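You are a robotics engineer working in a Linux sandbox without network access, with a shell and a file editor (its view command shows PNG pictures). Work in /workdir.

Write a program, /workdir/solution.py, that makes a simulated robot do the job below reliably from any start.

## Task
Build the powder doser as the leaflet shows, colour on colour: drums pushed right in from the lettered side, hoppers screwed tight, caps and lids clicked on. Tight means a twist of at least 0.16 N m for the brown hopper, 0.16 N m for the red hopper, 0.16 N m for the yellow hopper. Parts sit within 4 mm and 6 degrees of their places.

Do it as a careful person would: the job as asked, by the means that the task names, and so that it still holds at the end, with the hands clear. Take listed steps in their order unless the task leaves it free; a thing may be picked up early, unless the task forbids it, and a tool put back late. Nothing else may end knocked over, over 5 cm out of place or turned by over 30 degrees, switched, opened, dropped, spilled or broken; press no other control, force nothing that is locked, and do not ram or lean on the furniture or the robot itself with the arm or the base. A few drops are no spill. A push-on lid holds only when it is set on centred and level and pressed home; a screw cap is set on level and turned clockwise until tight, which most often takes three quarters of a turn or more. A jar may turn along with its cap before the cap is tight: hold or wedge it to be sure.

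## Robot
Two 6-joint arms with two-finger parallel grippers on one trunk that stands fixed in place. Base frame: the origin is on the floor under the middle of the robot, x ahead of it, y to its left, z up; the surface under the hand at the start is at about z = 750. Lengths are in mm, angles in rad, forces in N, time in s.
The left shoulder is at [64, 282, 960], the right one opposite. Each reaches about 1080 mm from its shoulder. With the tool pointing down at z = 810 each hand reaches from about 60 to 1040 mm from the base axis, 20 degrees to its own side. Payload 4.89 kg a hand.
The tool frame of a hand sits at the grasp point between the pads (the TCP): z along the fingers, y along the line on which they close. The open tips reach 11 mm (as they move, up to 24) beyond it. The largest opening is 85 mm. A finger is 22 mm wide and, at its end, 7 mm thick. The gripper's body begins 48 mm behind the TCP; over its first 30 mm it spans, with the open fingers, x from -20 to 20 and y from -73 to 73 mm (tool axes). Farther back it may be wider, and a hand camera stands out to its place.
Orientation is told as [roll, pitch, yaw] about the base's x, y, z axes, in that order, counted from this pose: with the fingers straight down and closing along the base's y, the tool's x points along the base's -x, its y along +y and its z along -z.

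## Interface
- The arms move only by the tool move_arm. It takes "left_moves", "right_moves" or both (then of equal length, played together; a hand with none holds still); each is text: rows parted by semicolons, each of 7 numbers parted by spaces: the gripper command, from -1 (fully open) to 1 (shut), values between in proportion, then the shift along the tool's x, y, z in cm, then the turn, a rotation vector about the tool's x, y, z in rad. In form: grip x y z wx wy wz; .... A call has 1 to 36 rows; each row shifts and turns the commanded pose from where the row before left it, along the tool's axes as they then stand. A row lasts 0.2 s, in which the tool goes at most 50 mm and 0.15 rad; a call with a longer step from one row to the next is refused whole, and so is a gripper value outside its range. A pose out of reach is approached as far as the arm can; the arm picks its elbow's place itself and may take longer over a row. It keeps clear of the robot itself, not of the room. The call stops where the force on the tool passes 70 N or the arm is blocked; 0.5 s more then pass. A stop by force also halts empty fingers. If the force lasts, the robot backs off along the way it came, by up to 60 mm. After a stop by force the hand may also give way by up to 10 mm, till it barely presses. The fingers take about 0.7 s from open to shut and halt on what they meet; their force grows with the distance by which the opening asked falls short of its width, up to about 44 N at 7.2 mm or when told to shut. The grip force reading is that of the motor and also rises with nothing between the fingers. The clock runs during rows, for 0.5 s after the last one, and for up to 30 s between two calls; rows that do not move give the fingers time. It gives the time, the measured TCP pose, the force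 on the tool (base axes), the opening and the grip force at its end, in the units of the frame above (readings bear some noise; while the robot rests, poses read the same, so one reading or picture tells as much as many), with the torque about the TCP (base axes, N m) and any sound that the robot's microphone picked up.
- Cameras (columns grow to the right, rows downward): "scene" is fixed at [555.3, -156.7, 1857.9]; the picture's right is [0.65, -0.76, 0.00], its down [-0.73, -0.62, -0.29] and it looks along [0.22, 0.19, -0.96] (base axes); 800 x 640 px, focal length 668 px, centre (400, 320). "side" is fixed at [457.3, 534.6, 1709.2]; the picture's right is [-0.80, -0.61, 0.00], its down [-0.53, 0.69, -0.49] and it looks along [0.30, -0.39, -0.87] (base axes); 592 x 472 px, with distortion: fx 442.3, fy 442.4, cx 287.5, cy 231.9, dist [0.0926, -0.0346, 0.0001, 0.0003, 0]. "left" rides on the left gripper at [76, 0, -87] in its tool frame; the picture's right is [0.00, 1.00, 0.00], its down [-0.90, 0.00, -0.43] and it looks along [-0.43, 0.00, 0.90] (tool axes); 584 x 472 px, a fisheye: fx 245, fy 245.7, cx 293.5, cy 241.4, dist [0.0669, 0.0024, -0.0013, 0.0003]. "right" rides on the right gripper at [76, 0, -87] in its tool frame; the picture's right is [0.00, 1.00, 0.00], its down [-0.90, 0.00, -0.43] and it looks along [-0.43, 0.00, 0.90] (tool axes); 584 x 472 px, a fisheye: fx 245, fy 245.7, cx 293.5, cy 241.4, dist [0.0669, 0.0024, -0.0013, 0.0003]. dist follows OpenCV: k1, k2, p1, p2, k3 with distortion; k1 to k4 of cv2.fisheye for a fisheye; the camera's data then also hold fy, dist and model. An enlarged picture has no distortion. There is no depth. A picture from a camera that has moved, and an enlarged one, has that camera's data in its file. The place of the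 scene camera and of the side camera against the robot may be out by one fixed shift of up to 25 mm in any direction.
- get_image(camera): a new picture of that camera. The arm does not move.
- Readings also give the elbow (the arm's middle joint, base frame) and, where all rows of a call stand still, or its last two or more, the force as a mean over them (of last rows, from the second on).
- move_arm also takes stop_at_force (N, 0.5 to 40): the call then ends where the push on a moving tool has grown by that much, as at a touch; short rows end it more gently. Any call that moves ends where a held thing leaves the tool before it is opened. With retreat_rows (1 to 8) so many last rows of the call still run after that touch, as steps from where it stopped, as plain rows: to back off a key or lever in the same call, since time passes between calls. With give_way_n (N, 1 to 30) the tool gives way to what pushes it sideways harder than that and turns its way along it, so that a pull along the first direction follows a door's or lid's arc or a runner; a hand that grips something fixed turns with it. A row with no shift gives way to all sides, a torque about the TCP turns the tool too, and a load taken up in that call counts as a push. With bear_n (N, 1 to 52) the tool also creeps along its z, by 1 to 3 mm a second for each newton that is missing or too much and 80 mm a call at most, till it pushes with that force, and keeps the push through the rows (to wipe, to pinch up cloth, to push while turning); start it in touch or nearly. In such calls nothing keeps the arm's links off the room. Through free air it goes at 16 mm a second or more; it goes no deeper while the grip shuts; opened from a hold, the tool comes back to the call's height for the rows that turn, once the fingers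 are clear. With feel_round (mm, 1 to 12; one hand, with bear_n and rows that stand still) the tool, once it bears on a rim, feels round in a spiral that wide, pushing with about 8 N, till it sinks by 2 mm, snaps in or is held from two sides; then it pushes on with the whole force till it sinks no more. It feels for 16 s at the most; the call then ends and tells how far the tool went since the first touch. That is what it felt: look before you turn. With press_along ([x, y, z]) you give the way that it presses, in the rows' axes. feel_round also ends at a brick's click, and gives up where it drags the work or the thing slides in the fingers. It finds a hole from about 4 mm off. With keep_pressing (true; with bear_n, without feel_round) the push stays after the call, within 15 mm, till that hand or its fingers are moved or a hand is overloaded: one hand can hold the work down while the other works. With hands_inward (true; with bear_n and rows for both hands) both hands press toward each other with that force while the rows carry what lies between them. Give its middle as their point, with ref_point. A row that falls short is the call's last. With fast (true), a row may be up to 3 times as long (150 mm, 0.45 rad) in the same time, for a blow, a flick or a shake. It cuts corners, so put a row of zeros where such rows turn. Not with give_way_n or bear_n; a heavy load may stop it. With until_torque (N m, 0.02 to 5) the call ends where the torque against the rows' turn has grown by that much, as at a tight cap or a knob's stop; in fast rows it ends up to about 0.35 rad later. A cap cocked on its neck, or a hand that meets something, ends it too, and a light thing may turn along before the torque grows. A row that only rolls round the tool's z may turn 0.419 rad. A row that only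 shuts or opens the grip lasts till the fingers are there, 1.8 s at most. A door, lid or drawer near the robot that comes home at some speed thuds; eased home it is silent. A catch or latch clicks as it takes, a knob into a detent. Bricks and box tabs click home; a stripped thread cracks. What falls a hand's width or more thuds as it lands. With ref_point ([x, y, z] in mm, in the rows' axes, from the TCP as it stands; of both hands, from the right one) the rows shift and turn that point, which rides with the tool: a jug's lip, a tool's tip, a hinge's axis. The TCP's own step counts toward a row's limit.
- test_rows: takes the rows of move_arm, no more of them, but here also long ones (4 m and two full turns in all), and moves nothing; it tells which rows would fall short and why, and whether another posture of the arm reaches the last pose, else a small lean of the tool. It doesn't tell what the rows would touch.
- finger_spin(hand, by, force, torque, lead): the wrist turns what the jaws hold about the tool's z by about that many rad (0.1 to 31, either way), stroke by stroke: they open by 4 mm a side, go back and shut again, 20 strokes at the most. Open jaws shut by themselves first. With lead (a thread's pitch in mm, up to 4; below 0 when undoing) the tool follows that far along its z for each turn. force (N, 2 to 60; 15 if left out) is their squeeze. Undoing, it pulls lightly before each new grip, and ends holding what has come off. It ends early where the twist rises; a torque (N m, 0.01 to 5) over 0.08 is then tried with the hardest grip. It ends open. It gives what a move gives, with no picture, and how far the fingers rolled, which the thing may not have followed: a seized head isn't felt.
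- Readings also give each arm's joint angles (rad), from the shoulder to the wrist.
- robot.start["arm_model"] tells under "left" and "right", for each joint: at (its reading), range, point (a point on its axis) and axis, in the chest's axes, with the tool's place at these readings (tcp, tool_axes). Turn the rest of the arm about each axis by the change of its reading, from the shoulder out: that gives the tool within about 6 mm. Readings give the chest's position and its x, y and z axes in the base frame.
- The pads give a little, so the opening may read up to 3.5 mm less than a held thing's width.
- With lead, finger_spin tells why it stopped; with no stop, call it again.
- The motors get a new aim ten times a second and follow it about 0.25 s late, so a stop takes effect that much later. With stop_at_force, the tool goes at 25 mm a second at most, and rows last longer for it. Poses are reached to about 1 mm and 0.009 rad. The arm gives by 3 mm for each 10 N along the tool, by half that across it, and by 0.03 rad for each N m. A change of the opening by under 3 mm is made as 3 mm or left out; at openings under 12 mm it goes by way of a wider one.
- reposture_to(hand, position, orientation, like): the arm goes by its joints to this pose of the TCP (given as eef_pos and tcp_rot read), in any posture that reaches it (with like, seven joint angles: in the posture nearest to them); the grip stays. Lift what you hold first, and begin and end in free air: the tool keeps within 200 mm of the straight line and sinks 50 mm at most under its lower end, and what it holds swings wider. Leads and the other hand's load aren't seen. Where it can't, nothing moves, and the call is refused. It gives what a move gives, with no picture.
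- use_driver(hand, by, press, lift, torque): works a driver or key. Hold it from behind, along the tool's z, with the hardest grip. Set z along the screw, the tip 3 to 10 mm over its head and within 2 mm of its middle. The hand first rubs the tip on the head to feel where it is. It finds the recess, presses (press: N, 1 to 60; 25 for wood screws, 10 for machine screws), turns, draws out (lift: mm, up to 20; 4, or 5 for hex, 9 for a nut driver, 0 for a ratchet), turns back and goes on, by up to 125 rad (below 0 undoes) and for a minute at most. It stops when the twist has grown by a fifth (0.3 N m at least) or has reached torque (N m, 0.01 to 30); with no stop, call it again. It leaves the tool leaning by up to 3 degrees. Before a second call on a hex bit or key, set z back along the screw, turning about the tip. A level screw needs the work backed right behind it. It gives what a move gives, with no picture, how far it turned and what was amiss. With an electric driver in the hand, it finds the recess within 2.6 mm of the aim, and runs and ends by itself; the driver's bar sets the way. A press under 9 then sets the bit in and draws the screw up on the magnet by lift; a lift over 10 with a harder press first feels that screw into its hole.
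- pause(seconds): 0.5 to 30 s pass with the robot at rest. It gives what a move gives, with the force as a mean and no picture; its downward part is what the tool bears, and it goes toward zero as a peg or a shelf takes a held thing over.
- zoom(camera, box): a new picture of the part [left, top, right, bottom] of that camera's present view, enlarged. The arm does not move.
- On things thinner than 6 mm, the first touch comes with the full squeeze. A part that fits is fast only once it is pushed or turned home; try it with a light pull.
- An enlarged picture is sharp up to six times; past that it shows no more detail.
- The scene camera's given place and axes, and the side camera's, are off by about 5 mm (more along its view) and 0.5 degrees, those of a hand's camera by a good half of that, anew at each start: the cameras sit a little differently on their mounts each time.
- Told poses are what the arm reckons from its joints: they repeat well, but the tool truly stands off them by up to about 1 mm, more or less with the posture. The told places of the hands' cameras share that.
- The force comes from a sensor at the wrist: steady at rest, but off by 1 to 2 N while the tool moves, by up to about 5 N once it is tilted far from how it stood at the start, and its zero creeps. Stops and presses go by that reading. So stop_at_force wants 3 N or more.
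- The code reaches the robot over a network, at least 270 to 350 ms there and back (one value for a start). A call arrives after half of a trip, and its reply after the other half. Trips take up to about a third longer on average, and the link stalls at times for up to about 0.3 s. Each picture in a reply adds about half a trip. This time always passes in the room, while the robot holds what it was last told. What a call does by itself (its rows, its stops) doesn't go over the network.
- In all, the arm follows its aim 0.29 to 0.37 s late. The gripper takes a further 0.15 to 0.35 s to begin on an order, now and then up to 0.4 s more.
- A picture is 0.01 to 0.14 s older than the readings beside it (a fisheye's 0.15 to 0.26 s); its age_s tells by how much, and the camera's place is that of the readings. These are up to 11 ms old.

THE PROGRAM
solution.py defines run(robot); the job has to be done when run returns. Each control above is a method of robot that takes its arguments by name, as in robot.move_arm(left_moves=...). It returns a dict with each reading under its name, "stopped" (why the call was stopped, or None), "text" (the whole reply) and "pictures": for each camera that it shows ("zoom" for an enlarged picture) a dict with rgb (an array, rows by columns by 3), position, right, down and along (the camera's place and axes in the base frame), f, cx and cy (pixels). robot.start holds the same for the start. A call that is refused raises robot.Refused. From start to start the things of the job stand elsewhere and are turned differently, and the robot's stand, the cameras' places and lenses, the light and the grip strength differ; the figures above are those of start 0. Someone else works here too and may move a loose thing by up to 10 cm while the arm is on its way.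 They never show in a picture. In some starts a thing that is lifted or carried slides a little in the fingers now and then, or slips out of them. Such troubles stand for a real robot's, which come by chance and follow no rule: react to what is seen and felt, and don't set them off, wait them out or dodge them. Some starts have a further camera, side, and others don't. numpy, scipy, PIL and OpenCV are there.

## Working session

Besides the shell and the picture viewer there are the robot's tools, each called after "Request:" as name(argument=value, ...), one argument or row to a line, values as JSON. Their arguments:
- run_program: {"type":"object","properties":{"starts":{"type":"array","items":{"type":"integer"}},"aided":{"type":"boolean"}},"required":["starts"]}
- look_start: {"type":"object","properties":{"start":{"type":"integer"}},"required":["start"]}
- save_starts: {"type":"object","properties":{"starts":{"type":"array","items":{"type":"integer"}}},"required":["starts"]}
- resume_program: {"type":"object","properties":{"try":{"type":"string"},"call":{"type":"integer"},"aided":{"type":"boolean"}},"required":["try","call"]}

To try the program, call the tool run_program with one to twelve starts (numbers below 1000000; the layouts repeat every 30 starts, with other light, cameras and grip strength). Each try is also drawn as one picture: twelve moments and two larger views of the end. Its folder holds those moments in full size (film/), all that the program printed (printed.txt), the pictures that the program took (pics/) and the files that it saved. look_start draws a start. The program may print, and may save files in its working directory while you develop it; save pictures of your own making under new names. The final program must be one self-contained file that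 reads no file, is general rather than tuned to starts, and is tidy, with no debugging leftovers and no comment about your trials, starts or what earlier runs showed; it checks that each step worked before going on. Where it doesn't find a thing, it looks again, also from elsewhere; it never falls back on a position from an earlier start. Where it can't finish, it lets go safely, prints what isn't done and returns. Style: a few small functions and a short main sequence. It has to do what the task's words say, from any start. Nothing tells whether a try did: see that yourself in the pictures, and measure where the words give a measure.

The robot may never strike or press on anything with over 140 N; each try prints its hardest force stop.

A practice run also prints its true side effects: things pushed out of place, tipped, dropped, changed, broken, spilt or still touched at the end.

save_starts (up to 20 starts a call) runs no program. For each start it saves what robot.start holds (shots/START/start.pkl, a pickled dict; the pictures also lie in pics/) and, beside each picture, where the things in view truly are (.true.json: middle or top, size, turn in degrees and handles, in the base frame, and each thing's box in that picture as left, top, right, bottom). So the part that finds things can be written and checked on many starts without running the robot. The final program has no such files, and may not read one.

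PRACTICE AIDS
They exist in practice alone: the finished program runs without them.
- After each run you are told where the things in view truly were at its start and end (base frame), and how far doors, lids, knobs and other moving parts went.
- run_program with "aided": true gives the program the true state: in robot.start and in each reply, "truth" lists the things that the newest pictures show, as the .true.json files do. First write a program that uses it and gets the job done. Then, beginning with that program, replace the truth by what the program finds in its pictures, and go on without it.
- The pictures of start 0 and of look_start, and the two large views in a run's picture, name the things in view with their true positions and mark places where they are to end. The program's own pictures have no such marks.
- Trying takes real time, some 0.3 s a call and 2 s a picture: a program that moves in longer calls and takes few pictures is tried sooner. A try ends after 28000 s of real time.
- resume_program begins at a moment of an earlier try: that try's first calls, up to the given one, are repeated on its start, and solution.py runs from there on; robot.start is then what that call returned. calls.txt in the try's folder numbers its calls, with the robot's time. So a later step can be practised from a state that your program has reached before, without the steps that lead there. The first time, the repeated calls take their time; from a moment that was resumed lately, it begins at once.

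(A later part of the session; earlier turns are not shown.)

```bash
cd /workdir; awk '/STEP advance yellow housing/{f=1} f' runs/042_start27/log.txt | cut -c1-190 | head -150
```

```text
   977 c446 p162 STEP advance yellow housing -85.0 wall 1587 cpu 185
   990 c451 p164   examine yellow housing r0.62 n2 [ 634.9 -370.   764.4] [ -0.1  -0.1 118.3] moved 156.5 
   990 c451 p164   cost plan 0.4
   995 c453 p165   refit yellow housing True r0.70 n310 moved [ 0.1  0.2 -0. ] 0.2 
  1003 c456 p165   clasp right yellow housing gap 44.2/43.6 lean 0.01 [ 635.3 -370.   794.2] F [ 0.4 -0.6 -0.2]
  1007 c458 p165   lifted [-0.  0. 42.]
  1007 c459 p166   in hand yellow housing r0.60  slid [-0.5  0.4  0. ] [ 0.1 -0.2 -0. ] 
  1007 c459 p166   cost join 0.1
  1007 c459 p166   outlook [0. 0. 0.] lean 0.00
  1012 c460 p166      move_arm {} stopped in row 10 (right hand): the held thing left the tool; the commanded pose is now the measured one 
  1014 c461 p166 MISHAP the yellow housing slipped out of the fingers
  1014 c461 p166 STEP advance yellow housing -85.0 wall 1623 cpu 187
  1024 c467 p168   examine yellow housing r0.18 n2 [ 718.2 -235.7  827.5] [160.4 -45.1  12.1] moved 261.0 
  1047 c475 p172   sight housing yellow 0.45@[ 747 -261  782] 0.10@[ 711 -253  782]
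  1069 c481 p175   examine yellow housing r0.63 n3 [ 731.9 -258.8  781.8] [90.  -0.4 79.7] moved 1.5 
  1069 c481 p175   cost plan 5.0
  1076 c483 p176   refit yellow housing True r0.66 n210 moved [0.3 0.6 0. ] 0.0 
  1084 c486 p176   clasp right yellow housing gap 44.2/43.6 lean 0.26 [ 745.7 -260.7  794.6] F [-0.3  0.7 -0.2]
  1088 c488 p176   lifted [ 0.  0. 42.]
  1088 c489 p177   in hand yellow housing r0.67  slid [-1.1  1.  -0.2] [0.1 0.3 0.1] 
  1088 c489 p177   set down yellow housing 1
  1088 c489 p177   cost set_down 0.1
  1095 c491 p177   feel set_down False short [-0.5 -0.4  0.8] F [ 0.   0.4 -0.8] lean 0.27 
  1100 c493 p177   feel set_down True short [-0.4 -0.3 12.1] F [0.6 0.3 0.2] lean 0.27 
  1110 c499 p179   examine yellow housing r0.66 n2 [631.9 -47.3 771.2] [ 89.7  -0.5 104.9] moved 0.9 
  1110 c499 p179   cost plan 4.8
  1115 c501 p180   refit yellow housing True r0.62 n216 moved [ 0.2 -0.1 -0. ] 0.3 
  1123 c504 p180   clasp right yellow housing gap 44.2/43.6 lean 0.01 [648.4 -43.7 784.7] F [ 0.4 -0.1  0.5]
  1128 c506 p180   lifted [ 0.  0. 42.]
  1128 c507 p181   in hand yellow housing r0.61  slid [-0.4  0.7 -0.2] [ 0.  -1.6  0.1] 
  1128 c507 p181   set down yellow housing 1
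  1128 c507 p181   cost set_down 0.0
  1133 c509 p181   feel set_down False short [-0.6  0.4 -0.1] F [ 0.3 -0.7 -0.3] lean 0.03 
  1137 c511 p181   feel set_down True short [ 0.2  0.9 12. ] F [ 0.3 -0.2 -0.1] lean 0.03 
  1148 c517 p183   examine yellow housing r0.66 n2 [632.1 -45.8 771.3] [ 89.8  -0.4 104.7] moved 1.2 
  1148 c517 p183   cost plan 4.8
  1153 c519 p184   refit yellow housing True r0.62 n218 moved [ 0.2 -0.2 -0. ] 0.2 
  1160 c522 p184   clasp right yellow housing gap 44.2/43.6 lean 0.01 [648.4 -42.1 785.3] F [-0.2 -0.5  0. ]
  1165 c524 p184   lifted [ 1.  0. 42.]
  1165 c525 p185   in hand yellow housing r0.62  slid [-0.6  0.6  0.2] [ 0.  -1.   0.1] 
  1165 c525 p185   set down yellow housing 1
  1165 c525 p185   cost set_down 0.0
  1170 c527 p185   feel set_down False short [ 0.2  0.1 -1.1] F [-0.1 -0.7 -0.9] lean 0.02 
  1174 c529 p185   feel set_down True short [ 0.4 -0.  12.2] F [0.6 0.2 0.2] lean 0.01 
  1185 c535 p187   examine yellow housing r0.65 n2 [632.6 -46.5 771.1] [ 89.8  -0.4 105. ] moved 1.1 
  1185 c535 p187   cost plan 4.8
  1191 c537 p188   refit yellow housing True r0.62 n217 moved [ 0.5 -0.   0. ] 0.1 
  1200 c541 p188   clasp right yellow housing gap 44.2/43.6 lean 0.01 [650.3 -42.4 784.8] F [-0.7 -0.1 -0.7]
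  1204 c543 p188   lifted [ 0.  0. 42.]
  1204 c544 p189   in hand yellow housing r0.66  slid [0.3 0.6 0.3] [0.1 0.5 0.1] 
  1204 c544 p189   set down yellow housing 1
  1204 c544 p189   cost set_down 0.0
  1210 c546 p189   feel set_down False short [-0.1  0.3 -0.2] F [ 0.3 -0.4 -0.7] lean 0.01 
  1214 c548 p189   feel set_down True short [-0.   0.3 11.8] F [ 0.1 -0.1 -0.2] lean 0.01 
  1225 c554 p191   examine yellow housing r0.66 n2 [632.1 -46.6 771.5] [ 89.9  -0.4 105. ] moved 1.3 
  1225 c554 p191   cost plan 4.8
  1230 c556 p192   refit yellow housing True r0.63 n217 moved [ 0.6  0.1 -0. ] 0.2 
  1238 c559 p192   clasp right yellow housing gap 44.2/43.6 lean 0.01 [648.5 -42.3 784.8] F [0.  0.3 0. ]
  1242 c561 p192   lifted [ 0.  0. 42.]
  1242 c562 p193   in hand yellow housing r0.62  slid [-0.8  0.6 -0. ] [ 0.  -1.6  0.1] 
  1242 c562 p193   set down yellow housing 1
  1242 c562 p193   cost set_down 0.0
  1247 c564 p193   feel set_down False short [-0.2 -0.2  0.3] F [ 0.3 -0.3 -0.9] lean 0.03 
  1252 c566 p193   feel set_down True short [ 0.5  0.2 11.8] F [ 0.4 -0.6 -0.5] lean 0.03 
  1262 c572 p195   examine yellow housing r0.67 n2 [632.3 -46.7 771.3] [ 89.9  -0.4 104.7] moved 1.3 
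  1262 c572 p195 MISHAP no grip on the yellow housing suits its seat
  1262 c572 p195 STEP advance yellow housing -85.0 wall 1868 cpu 207
  1274 c578 p197   examine yellow housing r0.55 n2 [632.3 -47.3 772.1] [ 91.1  -0.1 104.8] moved 2.3 
  1274 c578 p197   cost plan 4.8
  1278 c580 p198   refit yellow housing True r0.63 n217 moved [ 0.1  0.4 -0.1] 0.0 
  1286 c583 p198   clasp right yellow housing gap 44.2/43.6 lean 0.02 [649.5 -41.7 784.9] F [-0.4 -1.5 -0.5]
  1290 c585 p198   lifted [ 0.  0. 42.]
  1290 c586 p199   in hand yellow housing r0.68  slid [-0.2  0.5  0.2] [ 0.  -0.5  0. ] 
  1290 c586 p199   set down yellow housing 1
  1290 c586 p199   cost set_down 0.0
  1296 c588 p199   feel set_down False short [0.2 0.4 0.7] F [ 0.2 -0.9 -0.2] lean 0.01 
  1300 c590 p199   feel set_down True short [ 0.4  0.8 11.7] F [ 0.  -1.2  0.3] lean 0.01 
  1310 c596 p201   examine yellow housing r0.66 n2 [632.1 -46.1 771.6] [ 89.9  -0.2 104.9] moved 1.2 
  1310 c596 p201   cost plan 4.8
  1316 c598 p202   refit yellow housing True r0.63 n218 moved [ 0.6  0.1 -0. ] 0.1 
  1323 c601 p202   clasp right yellow housing gap 44.2/43.6 lean 0.00 [649.2 -42.2 785.2] F [ 0.9  0.1 -0.1]
  1328 c603 p202   lifted [ 0.  0. 42.]
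  1328 c604 p203   in hand yellow housing r0.67  slid [-0.6  0.4  0.1] [0.  0.7 0. ] 
  1328 c604 p203   set down yellow housing 1
  1328 c604 p203   cost set_down 0.0
  1333 c606 p203   feel set_down False short [ 0.7 -0.4  0.3] F [-0.3 -0.9 -0.4] lean 0.02 
  1337 c608 p203   feel set_down True short [-0.1 -0.3 11.8] F [ 0.1 -0.6  0.1] lean 0.02 
  1348 c614 p205   examine yellow housing r0.66 n2 [632.1 -46.9 771.1] [ 89.8  -0.4 105. ] moved 1.0 
  1348 c614 p205   cost plan 4.8
  1353 c616 p206   refit yellow housing True r0.62 n217 moved [ 0.3  0.2 -0. ] 0.1 
  1361 c619 p206   clasp right yellow housing gap 44.2/43.6 lean 0.01 [649.1 -42.9 785.5] F [ 0.3 -1.1 -0.6]
  1365 c621 p206   lifted [ 0.  1. 42.]
  1365 c622 p207   in hand yellow housing r0.64  slid [-0.6  0.4  0.6] [0.1 0.6 0. ] 
  1365 c622 p207   set down yellow housing 1
  1365 c622 p207   cost set_down 0.0
  1370 c624 p207   feel set_down False short [ 0.2 -0.3  0.3] F [0.6 0.  0. ] lean 0.01 
  1375 c626 p207   feel set_down True short [ 0.4 -0.2 12. ] F [-0.3 -0.4  0.3] lean 0.00 
  1385 c632 p209   examine yellow housing r0.67 n2 [631.8 -46.6 771.5] [ 89.7  -0.5 104.9] moved 1.5 
  1385 c632 p209   cost plan 4.8
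  1390 c634 p210   refit yellow housing True r0.62 n217 moved [ 0.4 -0.1 -0. ] 0.3 
  1398 c637 p210   clasp right yellow housing gap 44.2/43.6 lean 0.01 [648.4 -42.5 785.4] F [ 0.3 -0.5  0.6]
  1402 c639 p210   lifted [-0. -0. 42.]
  1402 c640 p211   in hand yellow housing r0.61  slid [-0.9  0.6  0.2] [ 0.  -1.3  0.1] 
  1402 c640 p211   set down yellow housing 1
  1402 c640 p211   cost set_down 0.0
  1408 c642 p211   feel set_down False short [ 0.2  0.1 -0.3] F [ 0.3 -1.1 -0.8] lean 0.02 
  1412 c644 p211   feel set_down True short [ 0.3 -0.3 12.7] F [ 0.4 -1.5 -0.4] lean 0.02 
  1423 c650 p213   examine yellow housing r0.65 n2 [631.9 -47.4 771.4] [ 89.8  -0.4 105. ] moved 1.7 
  1423 c650 p213   cost plan 4.8
  1428 c652 p214   refit yellow housing True r0.64 n218 moved [ 0.4  0.1 -0. ] 0.2 
  1436 c655 p214   clasp right yellow housing gap 44.2/43.6 lean 0.01 [648.5 -43.4 785. ] F [ 0.  -0.9  0.3]
  1440 c657 p214   lifted [-0.  0. 42.]
  1440 c658 p215   in hand yellow housing r0.61  slid [-0.3  0.5 -0.2] [ 0.  -1.   0.1] 
  1440 c658 p215   set down yellow housing 1
  1440 c658 p215   cost set_down 0.0
  1446 c660 p215   feel set_down False short [ 0.2 -0.3 -1.2] F [ 0.4 -0.7 -0.7] lean 0.01 
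  1449 c662 p215   feel set_down True short [ 0.5  0.2 12.3] F [ 0.3 -0.8 -0.1] lean 0.01 
  1460 c668 p217   examine yellow housing r0.66 n2 [632.4 -46.7 771.6] [ 89.9  -0.4 104.9] moved 1.1 
  1460 c668 p217 MISHAP no grip on the yellow housing suits its seat
  1460 c668 p217 STEP advance yellow housing -85.0 wall 2050 cpu 213
  1472 c674 p219   examine yellow housing r0.55 n2 [632.4 -46.9 772.4] [ 91.4  -0.2 105. ] moved 2.8 
  1472 c674 p219   cost plan 4.8
  1476 c676 p220   refit yellow housing True r0.61 n217 moved [-0.1  0.5 -0.1] 0.1 
  1483 c679 p220   clasp right yellow housing gap 44.2/43.6 lean 0.02 [649.2 -41.5 786.3] F [ 0.  -0.4 -0.1]
  1487 c681 p220   lifted [-0. -0. 41.]
  1487 c682 p221   in hand yellow housing r0.65  slid [-0.4  0.5  1.3] [ 0.1 -0.3  0. ] 
  1487 c682 p221   set down yellow housing 1
  1487 c682 p221   cost set_down 0.0
  1492 c684 p221   feel set_down False short [-0.3  0.5 -1.4] F [ 1.  -0.8 -1.4] lean 0.01 
  1496 c686 p221   feel set_down True short [-0.   0.8 12. ] F [ 0.3 -0.8  0.2] lean 0.01 
  1507 c692 p223   examine yellow housing r0.65 n2 [632.3 -46.1 771.3] [ 89.8  -0.4 105.5] moved 0.9 
  1507 c692 p223   cost plan 4.8
  1512 c694 p224   refit yellow housing True r0.63 n219 moved [ 0.3 -0.  -0. ] 0.3 
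  1520 c697 p224   clasp right yellow housing gap 44.2/43.6 lean 0.01 [648.9 -41.8 784.8] F [ 0.  -0.8  0.6]
  1524 c699 p224   lifted [ 0.  0. 42.]
  1524 c700 p225   in hand yellow housing r0.65  slid [-1.   0.7  0.1] [0.1 0.7 0.1] 
  1524 c700 p225   set down yellow housing 1
  1524 c700 p225   cost set_down 0.0
  1530 c702 p225   feel set_down False short [ 0.6  0.4 -0.5] F [ 0.2 -0.6 -0.2] lean 0.02 
  1534 c704 p225   feel set_down True short [-0.2  0.6 11.2] F [ 0.9 -1.2  0.2] lean 0.01 
  1544 c710 p227   examine yellow housing r0.67 n2 [631.1 -46.6 771.6] [ 89.9  -0.4 105.2] moved 1.7 
  1544 c710 p227   cost plan 4.8
  1550 c712 p228   refit yellow housing True r0.62 n216 moved [ 0.2  0.2 -0.1] 0.1 
  1558 c715 p228   clasp right yellow housing gap 44.2/43.6 lean 0.01 [647.9 -42.6 784.3] F [ 0.1 -0.7  0.3]
  1562 c717 p228   lifted [ 0.  0. 42.]
  1562 c718 p229   in hand yellow housing r0.61  slid [-0.4  0.8 -0.4] [ 0.  -1.5  0.1] 
  1562 c718 p229   set down yellow housing 1
  1562 c718 p229   cost set_down 0.0
  1568 c720 p229   feel set_down False short [-0.5  0.7 -0.3] F [ 0.8 -1.   0. ] lean 0.03 
  1572 c722 p229   feel set_down True short [ 1.  -0.  12.1] F [ 0.2 -1.1  0.5] lean 0.02 
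```

```bash
cd /workdir; grep -n "STEP\|MISHAP\|BUG\|force\|thud\|DOUBT" runs/042_start28/log.txt | cut -c1-170 | head -70
```

```text
1:     0 c0 p0 STEP survey  wall 0 cpu 4
18:   280 c153 p72 STEP draw_near plinth 0 wall 807 cpu 140
20:   309 c157 p74 STEP draw_near bridge 0 wall 826 cpu 140
22:   318 c161 p76 STEP advance cup 0.0 wall 835 cpu 141
36:   362 c181 p82 STEP advance cup 0.0 wall 881 cpu 144
40:   369 c185 p84 STEP advance cup 85.0 wall 889 cpu 144
54:   418 c207 p90 STEP advance cup 85.0 wall 942 cpu 146
58:   425 c211 p92 STEP advance cup -85.0 wall 947 cpu 147
72:   474 c234 p98 STEP advance cup -85.0 wall 992 cpu 149
76:   480 c238 p100 STEP advance upright 145.0 wall 998 cpu 149
92:   545 c261 p106 STEP advance upright 145.0 wall 1075 cpu 151
96:   551 c265 p108 STEP advance upright -145.0 wall 1082 cpu 152
110:   598 c287 p114 STEP advance upright -145.0 wall 1133 cpu 153
114:   605 c291 p116 STEP advance bridge 0 wall 1140 cpu 154
119:   626 c300 p119 MISHAP the fingers met something on their way to the bridge
120:   626 c300 p119 STEP advance cup 0.0 wall 1158 cpu 155
124:   638 c306 p121 STEP advance cup 85.0 wall 1169 cpu 155
128:   654 c311 p123 STEP advance cup -85.0 wall 1182 cpu 155
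132:   668 c316 p125 STEP advance upright 145.0 wall 1193 cpu 156
136:   682 c321 p127 STEP advance upright -145.0 wall 1204 cpu 156
140:   695 c326 p129 STEP advance bridge 0 wall 1214 cpu 157
154:   741 c347 p135 STEP advance bridge 0 wall 1264 cpu 161
158:   750 c351 p137 STEP advance cap 145.0 wall 1270 cpu 161
174:   802 c374 p143 STEP advance cap 145.0 wall 1319 cpu 163
183:   825 c386 p146 STEP advance cap 145.0 wall 1341 cpu 163
187:   832 c390 p148 STEP advance cap -145.0 wall 1347 cpu 164
203:   885 c413 p154 STEP advance cap -145.0 wall 1397 cpu 166
212:   911 c425 p157 STEP advance cap -145.0 wall 1421 cpu 166
216:   918 c429 p159 STEP advance red housing 0.0 wall 1427 cpu 166
230:   961 c449 p165 STEP advance red housing 0.0 wall 1472 cpu 169
234:   967 c453 p167 STEP advance brown housing 85.0 wall 1479 cpu 170
248:  1019 c474 p173 STEP advance brown housing 85.0 wall 1532 cpu 172
252:  1026 c478 p175 STEP advance yellow housing -85.0 wall 1538 cpu 173
276:  1139 c524 p188 STEP advance yellow housing -85.0 wall 1663 cpu 179
280:  1147 c528 p190 STEP advance drum 0.0 wall 1670 cpu 179
296:  1213 c555 p197 STEP advance drum 0.0 wall 1777 cpu 183
304:  1270 c581 p201 STEP advance drum 0.0 wall 1876 cpu 184
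308:  1286 c588 p203 STEP advance drum 85.0 wall 1890 cpu 184
317:  1319 c602 p207      move_arm {} stopped in row 5 (left hand): the held thing left the tool; the commanded pose is now the measured one heard: pop, pop, thud, thud
318:  1321 c603 p207 MISHAP something slipped in the left hand
319:  1321 c603 p207 STEP advance drum 85.0 wall 1925 cpu 186
334:  1369 c625 p213 MISHAP the cap is not where it was
335:  1369 c625 p213 STEP advance drum 85.0 wall 1971 cpu 188
358:  1649 c741 p266 MISHAP the bridge is not to be seen
359:  1649 c741 p266 STEP advance drum 85.0 wall 2198 cpu 218
377:  1900 c850 p318 MISHAP the bridge is not to be seen
378:  1900 c850 p318 STEP advance drum 85.0 wall 2408 cpu 246
396:  2150 c959 p370 MISHAP the bridge is not to be seen
397:  2150 c959 p370 STEP advance drum 85.0 wall 2618 cpu 274
415:  2404 c1068 p422 MISHAP the bridge is not to be seen
416:  2404 c1068 p422 STEP advance drum 85.0 wall 2827 cpu 303
434:  2660 c1177 p474 MISHAP the bridge is not to be seen
435:  2660 c1177 p474 STEP advance drum 85.0 wall 3044 cpu 337
454:  2917 c1286 p526 MISHAP the bridge is not to be seen
455:  2917 c1286 p526 STEP withdraw  wall 3258 cpu 371
```

View /workdir/runs/042_start28/film.png

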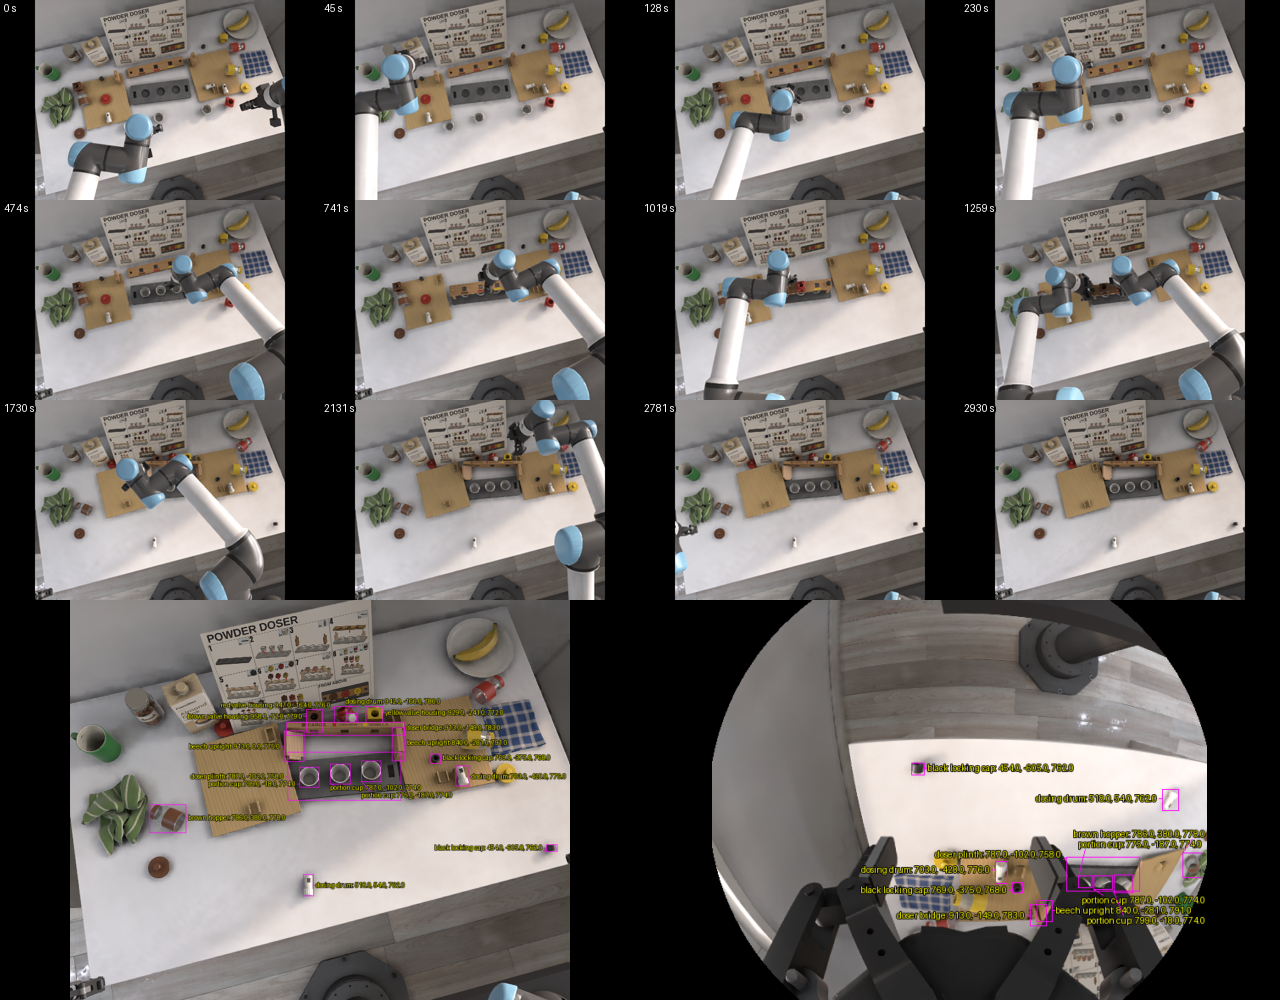

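View /workdir/runs/042_start23/film.png

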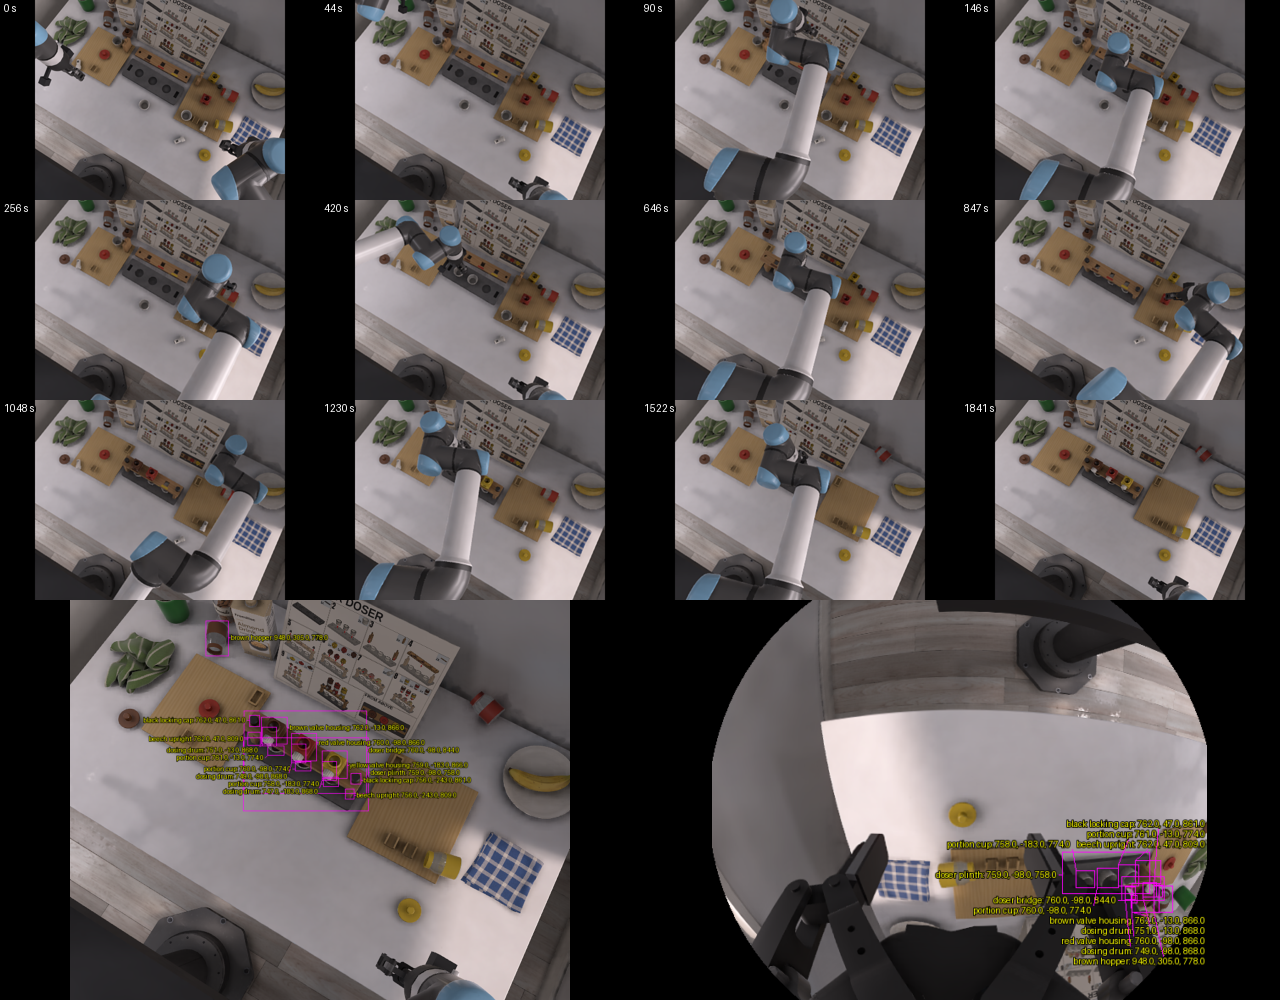

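```bash
cd /workdir; sed -n 296,335p runs/042_start28/log.txt | cut -c1-220; grep -n "" runs/042_start28/calls.txt | sed -n 596,606p | cut -c1-900; ls runs/042_start28/film runs/042_start23/film
```

```text
  1213 c555 p197 STEP advance drum 0.0 wall 1777 cpu 183
  1228 c562 p199   refit red housing True r0.74 n637 moved [-0.1 -0.7 -0. ] 0.4 
  1228 c562 p199   examine drum r0.74 n2 [746.4 -42.5 867. ] [-0.2 -3.6 -6.8] moved 6.1 
  1228 c562 p199   seat drum out/aside/angle [11.55  0.35  3.62] fast False
  1236 c565 p200   refit cap True r0.80 n106 moved [0.  0.2 0. ] 0.1 
  1245 c569 p200   clasp left bridge gap 55.9/56.0 lean 0.40 [798.8 105.4 858.5] F [0.5 1.  0.1]
  1246 c571 p201   refit red housing True r0.78 n324 moved [0.  0.1 0. ] 0.1 
  1270 c581 p201   did pinch right drum True [-0.2   0.38  0.06]
  1270 c581 p201 STEP advance drum 0.0 wall 1876 cpu 184
  1286 c588 p203   refit red housing True r0.66 n597 moved [ 0.3  0.  -0.4] 0.2 
  1286 c588 p203   examine drum r0.64 n2 [758.  -43.7 867.2] [-0.9 -0.6 -8.1] moved 5.8 
  1286 c588 p203   seat drum out/aside/angle [0.17 0.61 1.46] fast True
  1286 c588 p203 STEP advance drum 85.0 wall 1890 cpu 184
  1300 c593 p205   examine drum r0.75 n2 [695.8 260.8 776.5] [-0.2 -0.2 -0.2] moved 1.1 
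  1300 c593 p205   cost plan 0.8
  1305 c595 p206   refit drum True r0.75 n198 moved [-0.   0.1  0. ] 0.1 
  1312 c598 p206   clasp left drum gap 28.7/26.4 lean 0.01 [686.4 260.7 792.7] F [-0.1 -1.   1.9]
  1316 c600 p206   lifted [ 0.  0. 42.]
  1316 c601 p207   in hand drum r0.69  slid [-0.6  0.9  2.4] [0.  9.5 0.1] 
  1316 c601 p207   cost join 0.8
  1316 c601 p207   outlook [150.   0.  70.] lean 0.17
  1319 c602 p207      move_arm {} stopped in row 5 (left hand): the held thing left the tool; the commanded pose is now the measured one heard: pop, pop, thud, thud
  1321 c603 p207 MISHAP something slipped in the left hand
  1321 c603 p207 STEP advance drum 85.0 wall 1925 cpu 186
  1321 c604 p208   in hand drum r0.59  slid [-1.1 -0.1  6.7] [ 0.1 16.8  0.1] 
  1321 c604 p208   set down drum None
  1321 c604 p208   cost set_down 0.8
  1328 c606 p208   feel set_down False short [-0.   0.3  1.1] F [1.  0.8 0.4] lean 0.37 
  1332 c608 p208   feel set_down True short [-0.   0.4 12.1] F [0.6 1.1 0.4] lean 0.38 
  1343 c614 p210   examine drum r0.75 n2 [508.9  57.8 763.7] [ -6.2   4.8 -16.5] moved 10.7 
  1343 c614 p210   cost plan 0.8
  1349 c616 p211   refit drum True r0.71 n197 moved [-0.1 -0.1 -0. ] 0.1 
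  1356 c619 p211   clasp left drum gap 25.7/26.4 lean 0.14 [500.5  61.8 781.7] F [ 1.4 -0.9  1.6]
  1361 c621 p211   lifted [-0. -0. 41.]
  1361 c622 p212   in hand drum r0.67  slid [-1.2  0.6  1. ] [-0.  -0.9  0.1] 
  1361 c622 p212   cost join 0.8
  1361 c622 p212   outlook [75.  0. 70.] lean 0.01
  1369 c625 p213   refit cap False r0.16 n107 moved [4.5 1.5 0. ] 0.1 
  1369 c625 p213 MISHAP the cap is not where it was
  1369 c625 p213 STEP advance drum 85.0 wall 1971 cpu 188
596:596 1306.4 s move_arm
597:597 1309.9 s move_arm
598:598 1311.7 s move_arm
599:599 1313.7 s move_arm
600:600 1316.1 s move_arm
601:601 1316.5 s zoom
602:602 1318.9 s move_arm
603:603 1320.8 s pause
604:604 1321.2 s zoom
605:605 1324.9 s move_arm
606:606 1328.2 s move_arm
runs/042_start23/film:
00_0s.png
01_44s.png
02_90s.png
03_146s.png
04_256s.png
05_420s.png
06_646s.png
07_847s.png
08_1048s.png
09_1230s.png
10_1522s.png
11_1841s.png

runs/042_start28/film:
00_0s.png
01_45s.png
02_128s.png
03_230s.png
04_474s.png
05_741s.png
06_1019s.png
07_1259s.png
08_1730s.png
09_2131s.png
10_2781s.png
11_2930s.png
```

```bash
cd /workdir; grep "sight hopper" runs/042_start23/log.txt | head -3; sed -n 215,338p runs/042_start23/log.txt | grep -v "refit\|seat \|cost\|outlook" | cut -c1-170
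```

```text
   163 c90 p42   sight hopper red 0.51@[ 885 -479  787] 0.20@[760 208 766]
   163 c90 p42   sight hopper brown 0.45@[949 306 777] 0.21@[931 160 809] 0.19@[630 387 757]
   163 c90 p42   sight hopper yellow 0.43@[ 728 -523  787] 0.21@[ 929 -349  784]
   941 c437 p159   feel set_down False short [0.5 0.2 0.7] F [ 0.1 -1.1 -0.2] lean 0.52 
   945 c439 p159   feel set_down True short [ 0.3  0.1 11. ] F [-0.3 -0.5  0.4] lean 0.53 
   961 c447 p162   examine brown housing r0.66 n3 [598.2   3.5 763.6] [ -0.6   0.1 165.3] moved 2.8 
   981 c453 p163   clasp right brown housing gap 43.5/43.6 lean 0.01 [598.3   2.4 794.9] F [-0.5 -0.2  1.5]
   986 c455 p163   lifted [ 0.  0. 42.]
   986 c456 p164   in hand brown housing r0.67  slid [-0.8 -1.1  1.8] [-0.2 -0.1  0. ] 
   992 c458 p165   in hand brown housing r0.60  slid [0.3 1.6 1. ] [ 0.3  0.1 -0. ] 
   997 c461 p166   in hand brown housing r0.60  slid [ 0.3 -0.1 -0.7] [-0.  -0.2  0. ] 
  1003 c464 p166   feel join True short [ 0.3  0.6 15.5] F [ 0.4 -0.6  1.8] lean 0.00 [12.49  0.59  0.38]
  1009 c465 p166      move_arm {'bear_n': 10, 'feel_round': 3, 'press_along': [0.0002502159630768942, 0.003962120397489883, 0.9999921194659136]} stopped in row 3 (right h
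  1009 c465 p166   wriggle [-2.51  1.83  1.14]
  1013 c467 p166 STEP advance brown housing 85.0 wall 1591 cpu 179
  1021 c471 p168   examine brown housing r0.70 n2 [763.5 -12.5 850.1] [-0.1 -0.1 -1.3] moved 2.0 
  1021 c471 p168 STEP advance yellow housing -85.0 wall 1599 cpu 180
  1038 c477 p171   examine yellow housing r0.64 n3 [ 930.5 -370.3  763.4] [-0.   0.4 -6.9] moved 2.0 
  1056 c482 p172   clasp right yellow housing gap 43.9/43.6 lean 0.01 [ 931.2 -370.2  794.3] F [-0.3 -1.   1.3]
  1060 c484 p172   lifted [ 0. -0. 42.]
  1060 c485 p173   in hand yellow housing r0.62  slid [-1.  -1.1  1.4] [-0.2 -0.8 -0. ] 
  1064 c487 p174   in hand yellow housing r0.61  slid [ 0.1 -0.2 -0.4] [-0.   0.1 -0. ] 
  1069 c490 p175   in hand yellow housing r0.63  slid [-0.  -0.1 -0.2] [-0.  0. -0.] 
  1076 c492 p175   feel join False short [ 0.8 -0.   1.8] F [-1.1  0.9  3.7] lean 0.02 [-1.19  0.84  0.17]
  1080 c494 p175 STEP advance yellow housing -85.0 wall 1662 cpu 183
  1088 c498 p177   examine yellow housing r0.64 n2 [ 759.2 -183.1  850.7] [-0.  -0.  -1.7] moved 0.8 
  1088 c498 p177 STEP advance drum 0.0 wall 1670 cpu 184
  1098 c502 p179   examine drum r0.72 n2 [ 567.2 -375.9  762.3] [  0.3   4.8 141.1] moved 1.8 
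  1112 c507 p180   clasp right drum gap 25.5/26.4 lean 0.09 [ 574.2 -381.1  779.2] F [ 0.2 -0.7  1.1]
  1116 c509 p180   lifted [ 0.  0. 42.]
  1116 c510 p181   in hand drum r0.60  slid [-0.8 -0.9  0.1] [-0.  -0.6 -0.1] 
  1136 c516 p182   clasp left bridge gap 56.1/56.0 lean 0.40 [763.5  55.7 857.4] F [ 0.6 -0.4  1.1]
  1139 c518 p183   in hand drum r0.66  slid [-1.3  1.  -0.3] [ 0.  -0.2 -0.1] 
  1144 c521 p184   in hand drum r0.77  slid [ 0.2 -0.  -0.3] [ 0.  -0.1 -0. ] 
  1152 c523 p184   feel join False short [ 1.2 -0.5 -0.4] F [-0.4 -0.9  0.8] lean 0.01 [9.69 1.31 0.26]
  1156 c525 p184 STEP advance drum 0.0 wall 1776 cpu 187
  1171 c532 p186   examine drum r0.73 n2 [728.8 -97.6 867.2] [-0.2 -3.5 -0.6] moved 6.0 
  1191 c538 p187   clasp left bridge gap 56.1/56.0 lean 0.41 [763.4  55.  857.5] F [0.8 0.2 1. ]
  1213 c548 p188   did pinch right drum True [-0.4   0.36  0.06]
  1213 c548 p188 STEP advance drum 0.0 wall 1866 cpu 188
  1230 c555 p190   examine drum r0.74 n2 [739.8 -97.4 868.3] [-0.2 -0.8 -0.9] moved 4.8 
  1230 c555 p190 STEP advance drum 85.0 wall 1880 cpu 189
  1243 c560 p192   examine drum r0.79 n2 [632.2 289.2 772.3] [ 0.2  4.5 35.5] moved 1.0 
  1257 c565 p193   clasp left drum gap 25.5/26.4 lean 0.08 [624.7 284.2 790.1] F [-0.3 -0.5  0.8]
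  1262 c567 p193   lifted [ 0.  0. 42.]
  1262 c568 p194   in hand drum r0.67  slid [-0.7 -0.2  0.9] [-0.  -0.2  0.1] 
  1278 c574 p195   clasp right bridge gap 56.1/56.0 lean 0.40 [ 757.4 -251.5  858.1] F [ 0.5 -0.8  1.2]
  1281 c576 p196   in hand drum r0.67  slid [ 0.2  0.3 -0. ] [ 0.  -0.   0.1] 
  1286 c579 p197   in hand drum r0.77  slid [ 0.2  0.3 -0.1] [-0. -0.  0.] 
  1294 c581 p197   feel join False short [0.4 0.  0.3] F [-0.8 -0.7  0.1] lean 0.00 [10.53  1.84  0.19]
  1298 c583 p197 STEP advance drum 85.0 wall 1983 cpu 192
  1314 c590 p199   examine drum r0.74 n2 [730.5 -12.6 867.3] [-0.2 -3.3 -1.1] moved 5.5 
  1337 c597 p200   clasp right bridge gap 56.1/56.0 lean 0.40 [ 757.1 -252.1  858. ] F [ 0.4 -0.9  1.5]
  1359 c607 p201   did pinch left drum True [-0.4   0.82  0.06]
  1359 c607 p201 STEP advance drum 85.0 wall 2076 cpu 193
  1376 c614 p203   examine drum r0.63 n2 [741.6 -12.8 867.9] [-0.8 -1.  -1.6] moved 4.3 
  1376 c614 p203 STEP advance drum -85.0 wall 2091 cpu 194
  1387 c618 p205   examine drum r0.77 n2 [ 670.4 -443.1  775.1] [-0.2 -0.4  1. ] moved 1.2 
  1405 c625 p206   clasp right drum gap 26.5/26.4 lean 0.26 [ 660.2 -449.   795.1] F [ 0.8 -1.6  1. ]
  1410 c627 p206   lifted [-0.  0. 43.]
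  1410 c628 p207   in hand drum r0.63  slid [0.1 0.9 1.1] [ 0.  -0.1 -0.2] 
  1426 c634 p208   clasp left bridge gap 56.1/56.0 lean 0.40 [763.3  55.7 857. ] F [0.2 0.1 0.9]
  1430 c636 p209   in hand drum r0.58  slid [ 0.1 -0.3 -0.1] [-0.  -0.1 -0.3] 
  1435 c639 p210   in hand drum r0.72  slid [ 0.   0.1 -0.4] [-0.  -0.1 -0.2] 
  1443 c641 p210   feel join False short [ 0.1  0.  -0.5] F [ 0.  -0.4  0.6] lean 0.26 [10.84  1.06  0.18]
  1447 c643 p210 STEP advance drum -85.0 wall 2211 cpu 196
  1462 c650 p212   examine drum r0.72 n2 [ 725.5 -182.2  867.4] [ 0.1 -3.2 -1.7] moved 5.5 
  1483 c657 p213   clasp left bridge gap 56.1/56.0 lean 0.40 [763.1  55.7 856.4] F [0.4 0.2 0.7]
  1505 c667 p214   did pinch right drum True [-0.4   0.29  0.06]
  1505 c667 p214 STEP advance drum -85.0 wall 2315 cpu 197
  1522 c674 p216   examine drum r0.72 n2 [ 738.  -182.2  867.9] [-0.4 -0.2 -1.5] moved 5.4 
  1522 c674 p216 STEP advance red hopper 0.0 wall 2331 cpu 198
```

```bash
cd /workdir; ls runs/042_start23 | head; ls runs/042_start23/pics | wc -l;  ls runs/042_start23/pics | tail -4; cat dev/mont.py; python - <<'E'
from PIL import Image
ims=[Image.open('/workdir/runs/042_start23/film/'+f) for f in ('08_1048s.png','09_1230s.png','10_1522s.png','11_1841s.png')]
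print(ims[0].size)
W=Image.new('RGB',(1400,1100))
for k,i in enumerate(ims): W.paste(i.crop((430,200,800,490)).resize((700,550),Image.LANCZOS),(700*(k%2),550*(k//2)))
W.save('/tmp/m.png')
E
```

```text
calls.txt
chart.npz
film
film.png
fits.pkl
log.txt
parts.pkl
pics
printed.txt
solution.py
560
889_zoom.json
889_zoom.png
891_zoom.json
891_zoom.png
import sys
from PIL import Image, ImageDraw
import os
def mont(files,out,cols=3,w=584):
    ims=[Image.open(f).convert('RGB') for f in files]
    h=int(w*ims[0].height/ims[0].width)
    rows=(len(ims)+cols-1)//cols
    W=Image.new('RGB',(cols*w,rows*h))
    for i,im in enumerate(ims):
        im=im.resize((w,h),Image.LANCZOS);ImageDraw.Draw(im).text((3,3),os.path.basename(files[i]),fill=(0,255,0))
        W.paste(im,((i%cols)*w,(i//cols)*h))
    W.save(out)
if __name__=='__main__': mont(sys.argv[3:],'/tmp/m.png',int(sys.argv[1]),int(sys.argv[2]))
(640, 400)
```

View /tmp/m.png

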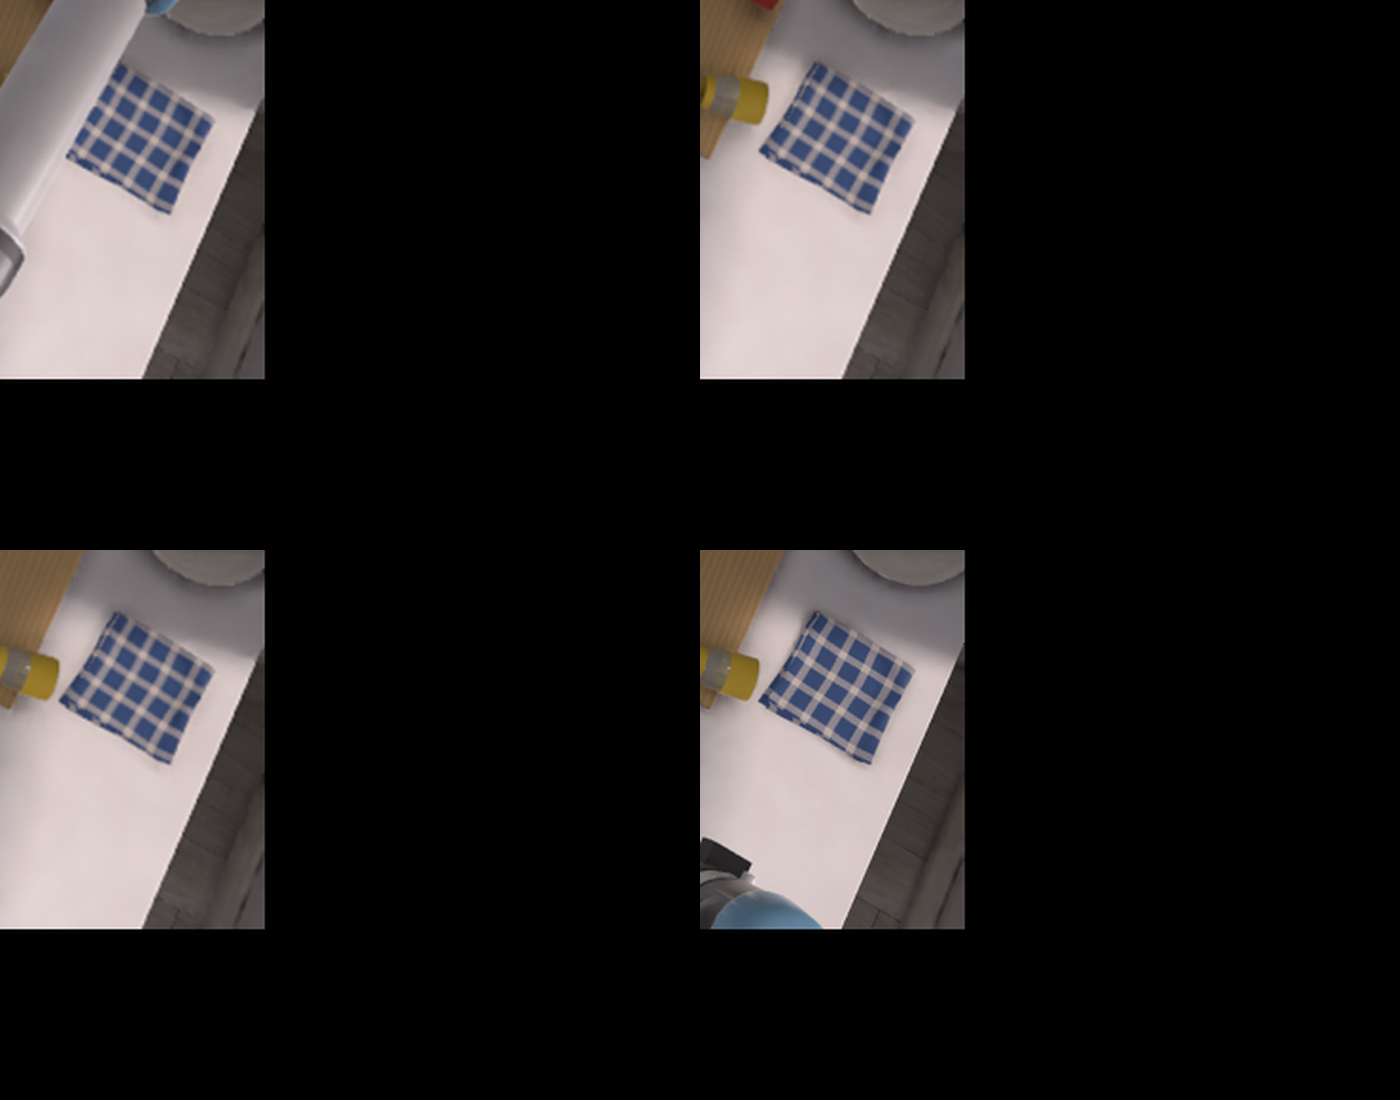

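```bash
cd /workdir; python - <<'E'
from PIL import Image, ImageDraw
fs=('00_0s.png','04_256s.png','06_646s.png','07_847s.png','08_1048s.png','09_1230s.png','10_1522s.png','11_1841s.png')
W=Image.new('RGB',(1400,700))
for k,f in enumerate(fs):
    i=Image.open('/workdir/runs/042_start23/film/'+f).crop((330,80,530,280)).resize((350,350),Image.LANCZOS); ImageDraw.Draw(i).text((3,3),f,fill=(0,255,0)); W.paste(i,(350*(k%4),350*(k//4)))
W.save('/tmp/m.png')
E
```

```text
(no output)
```

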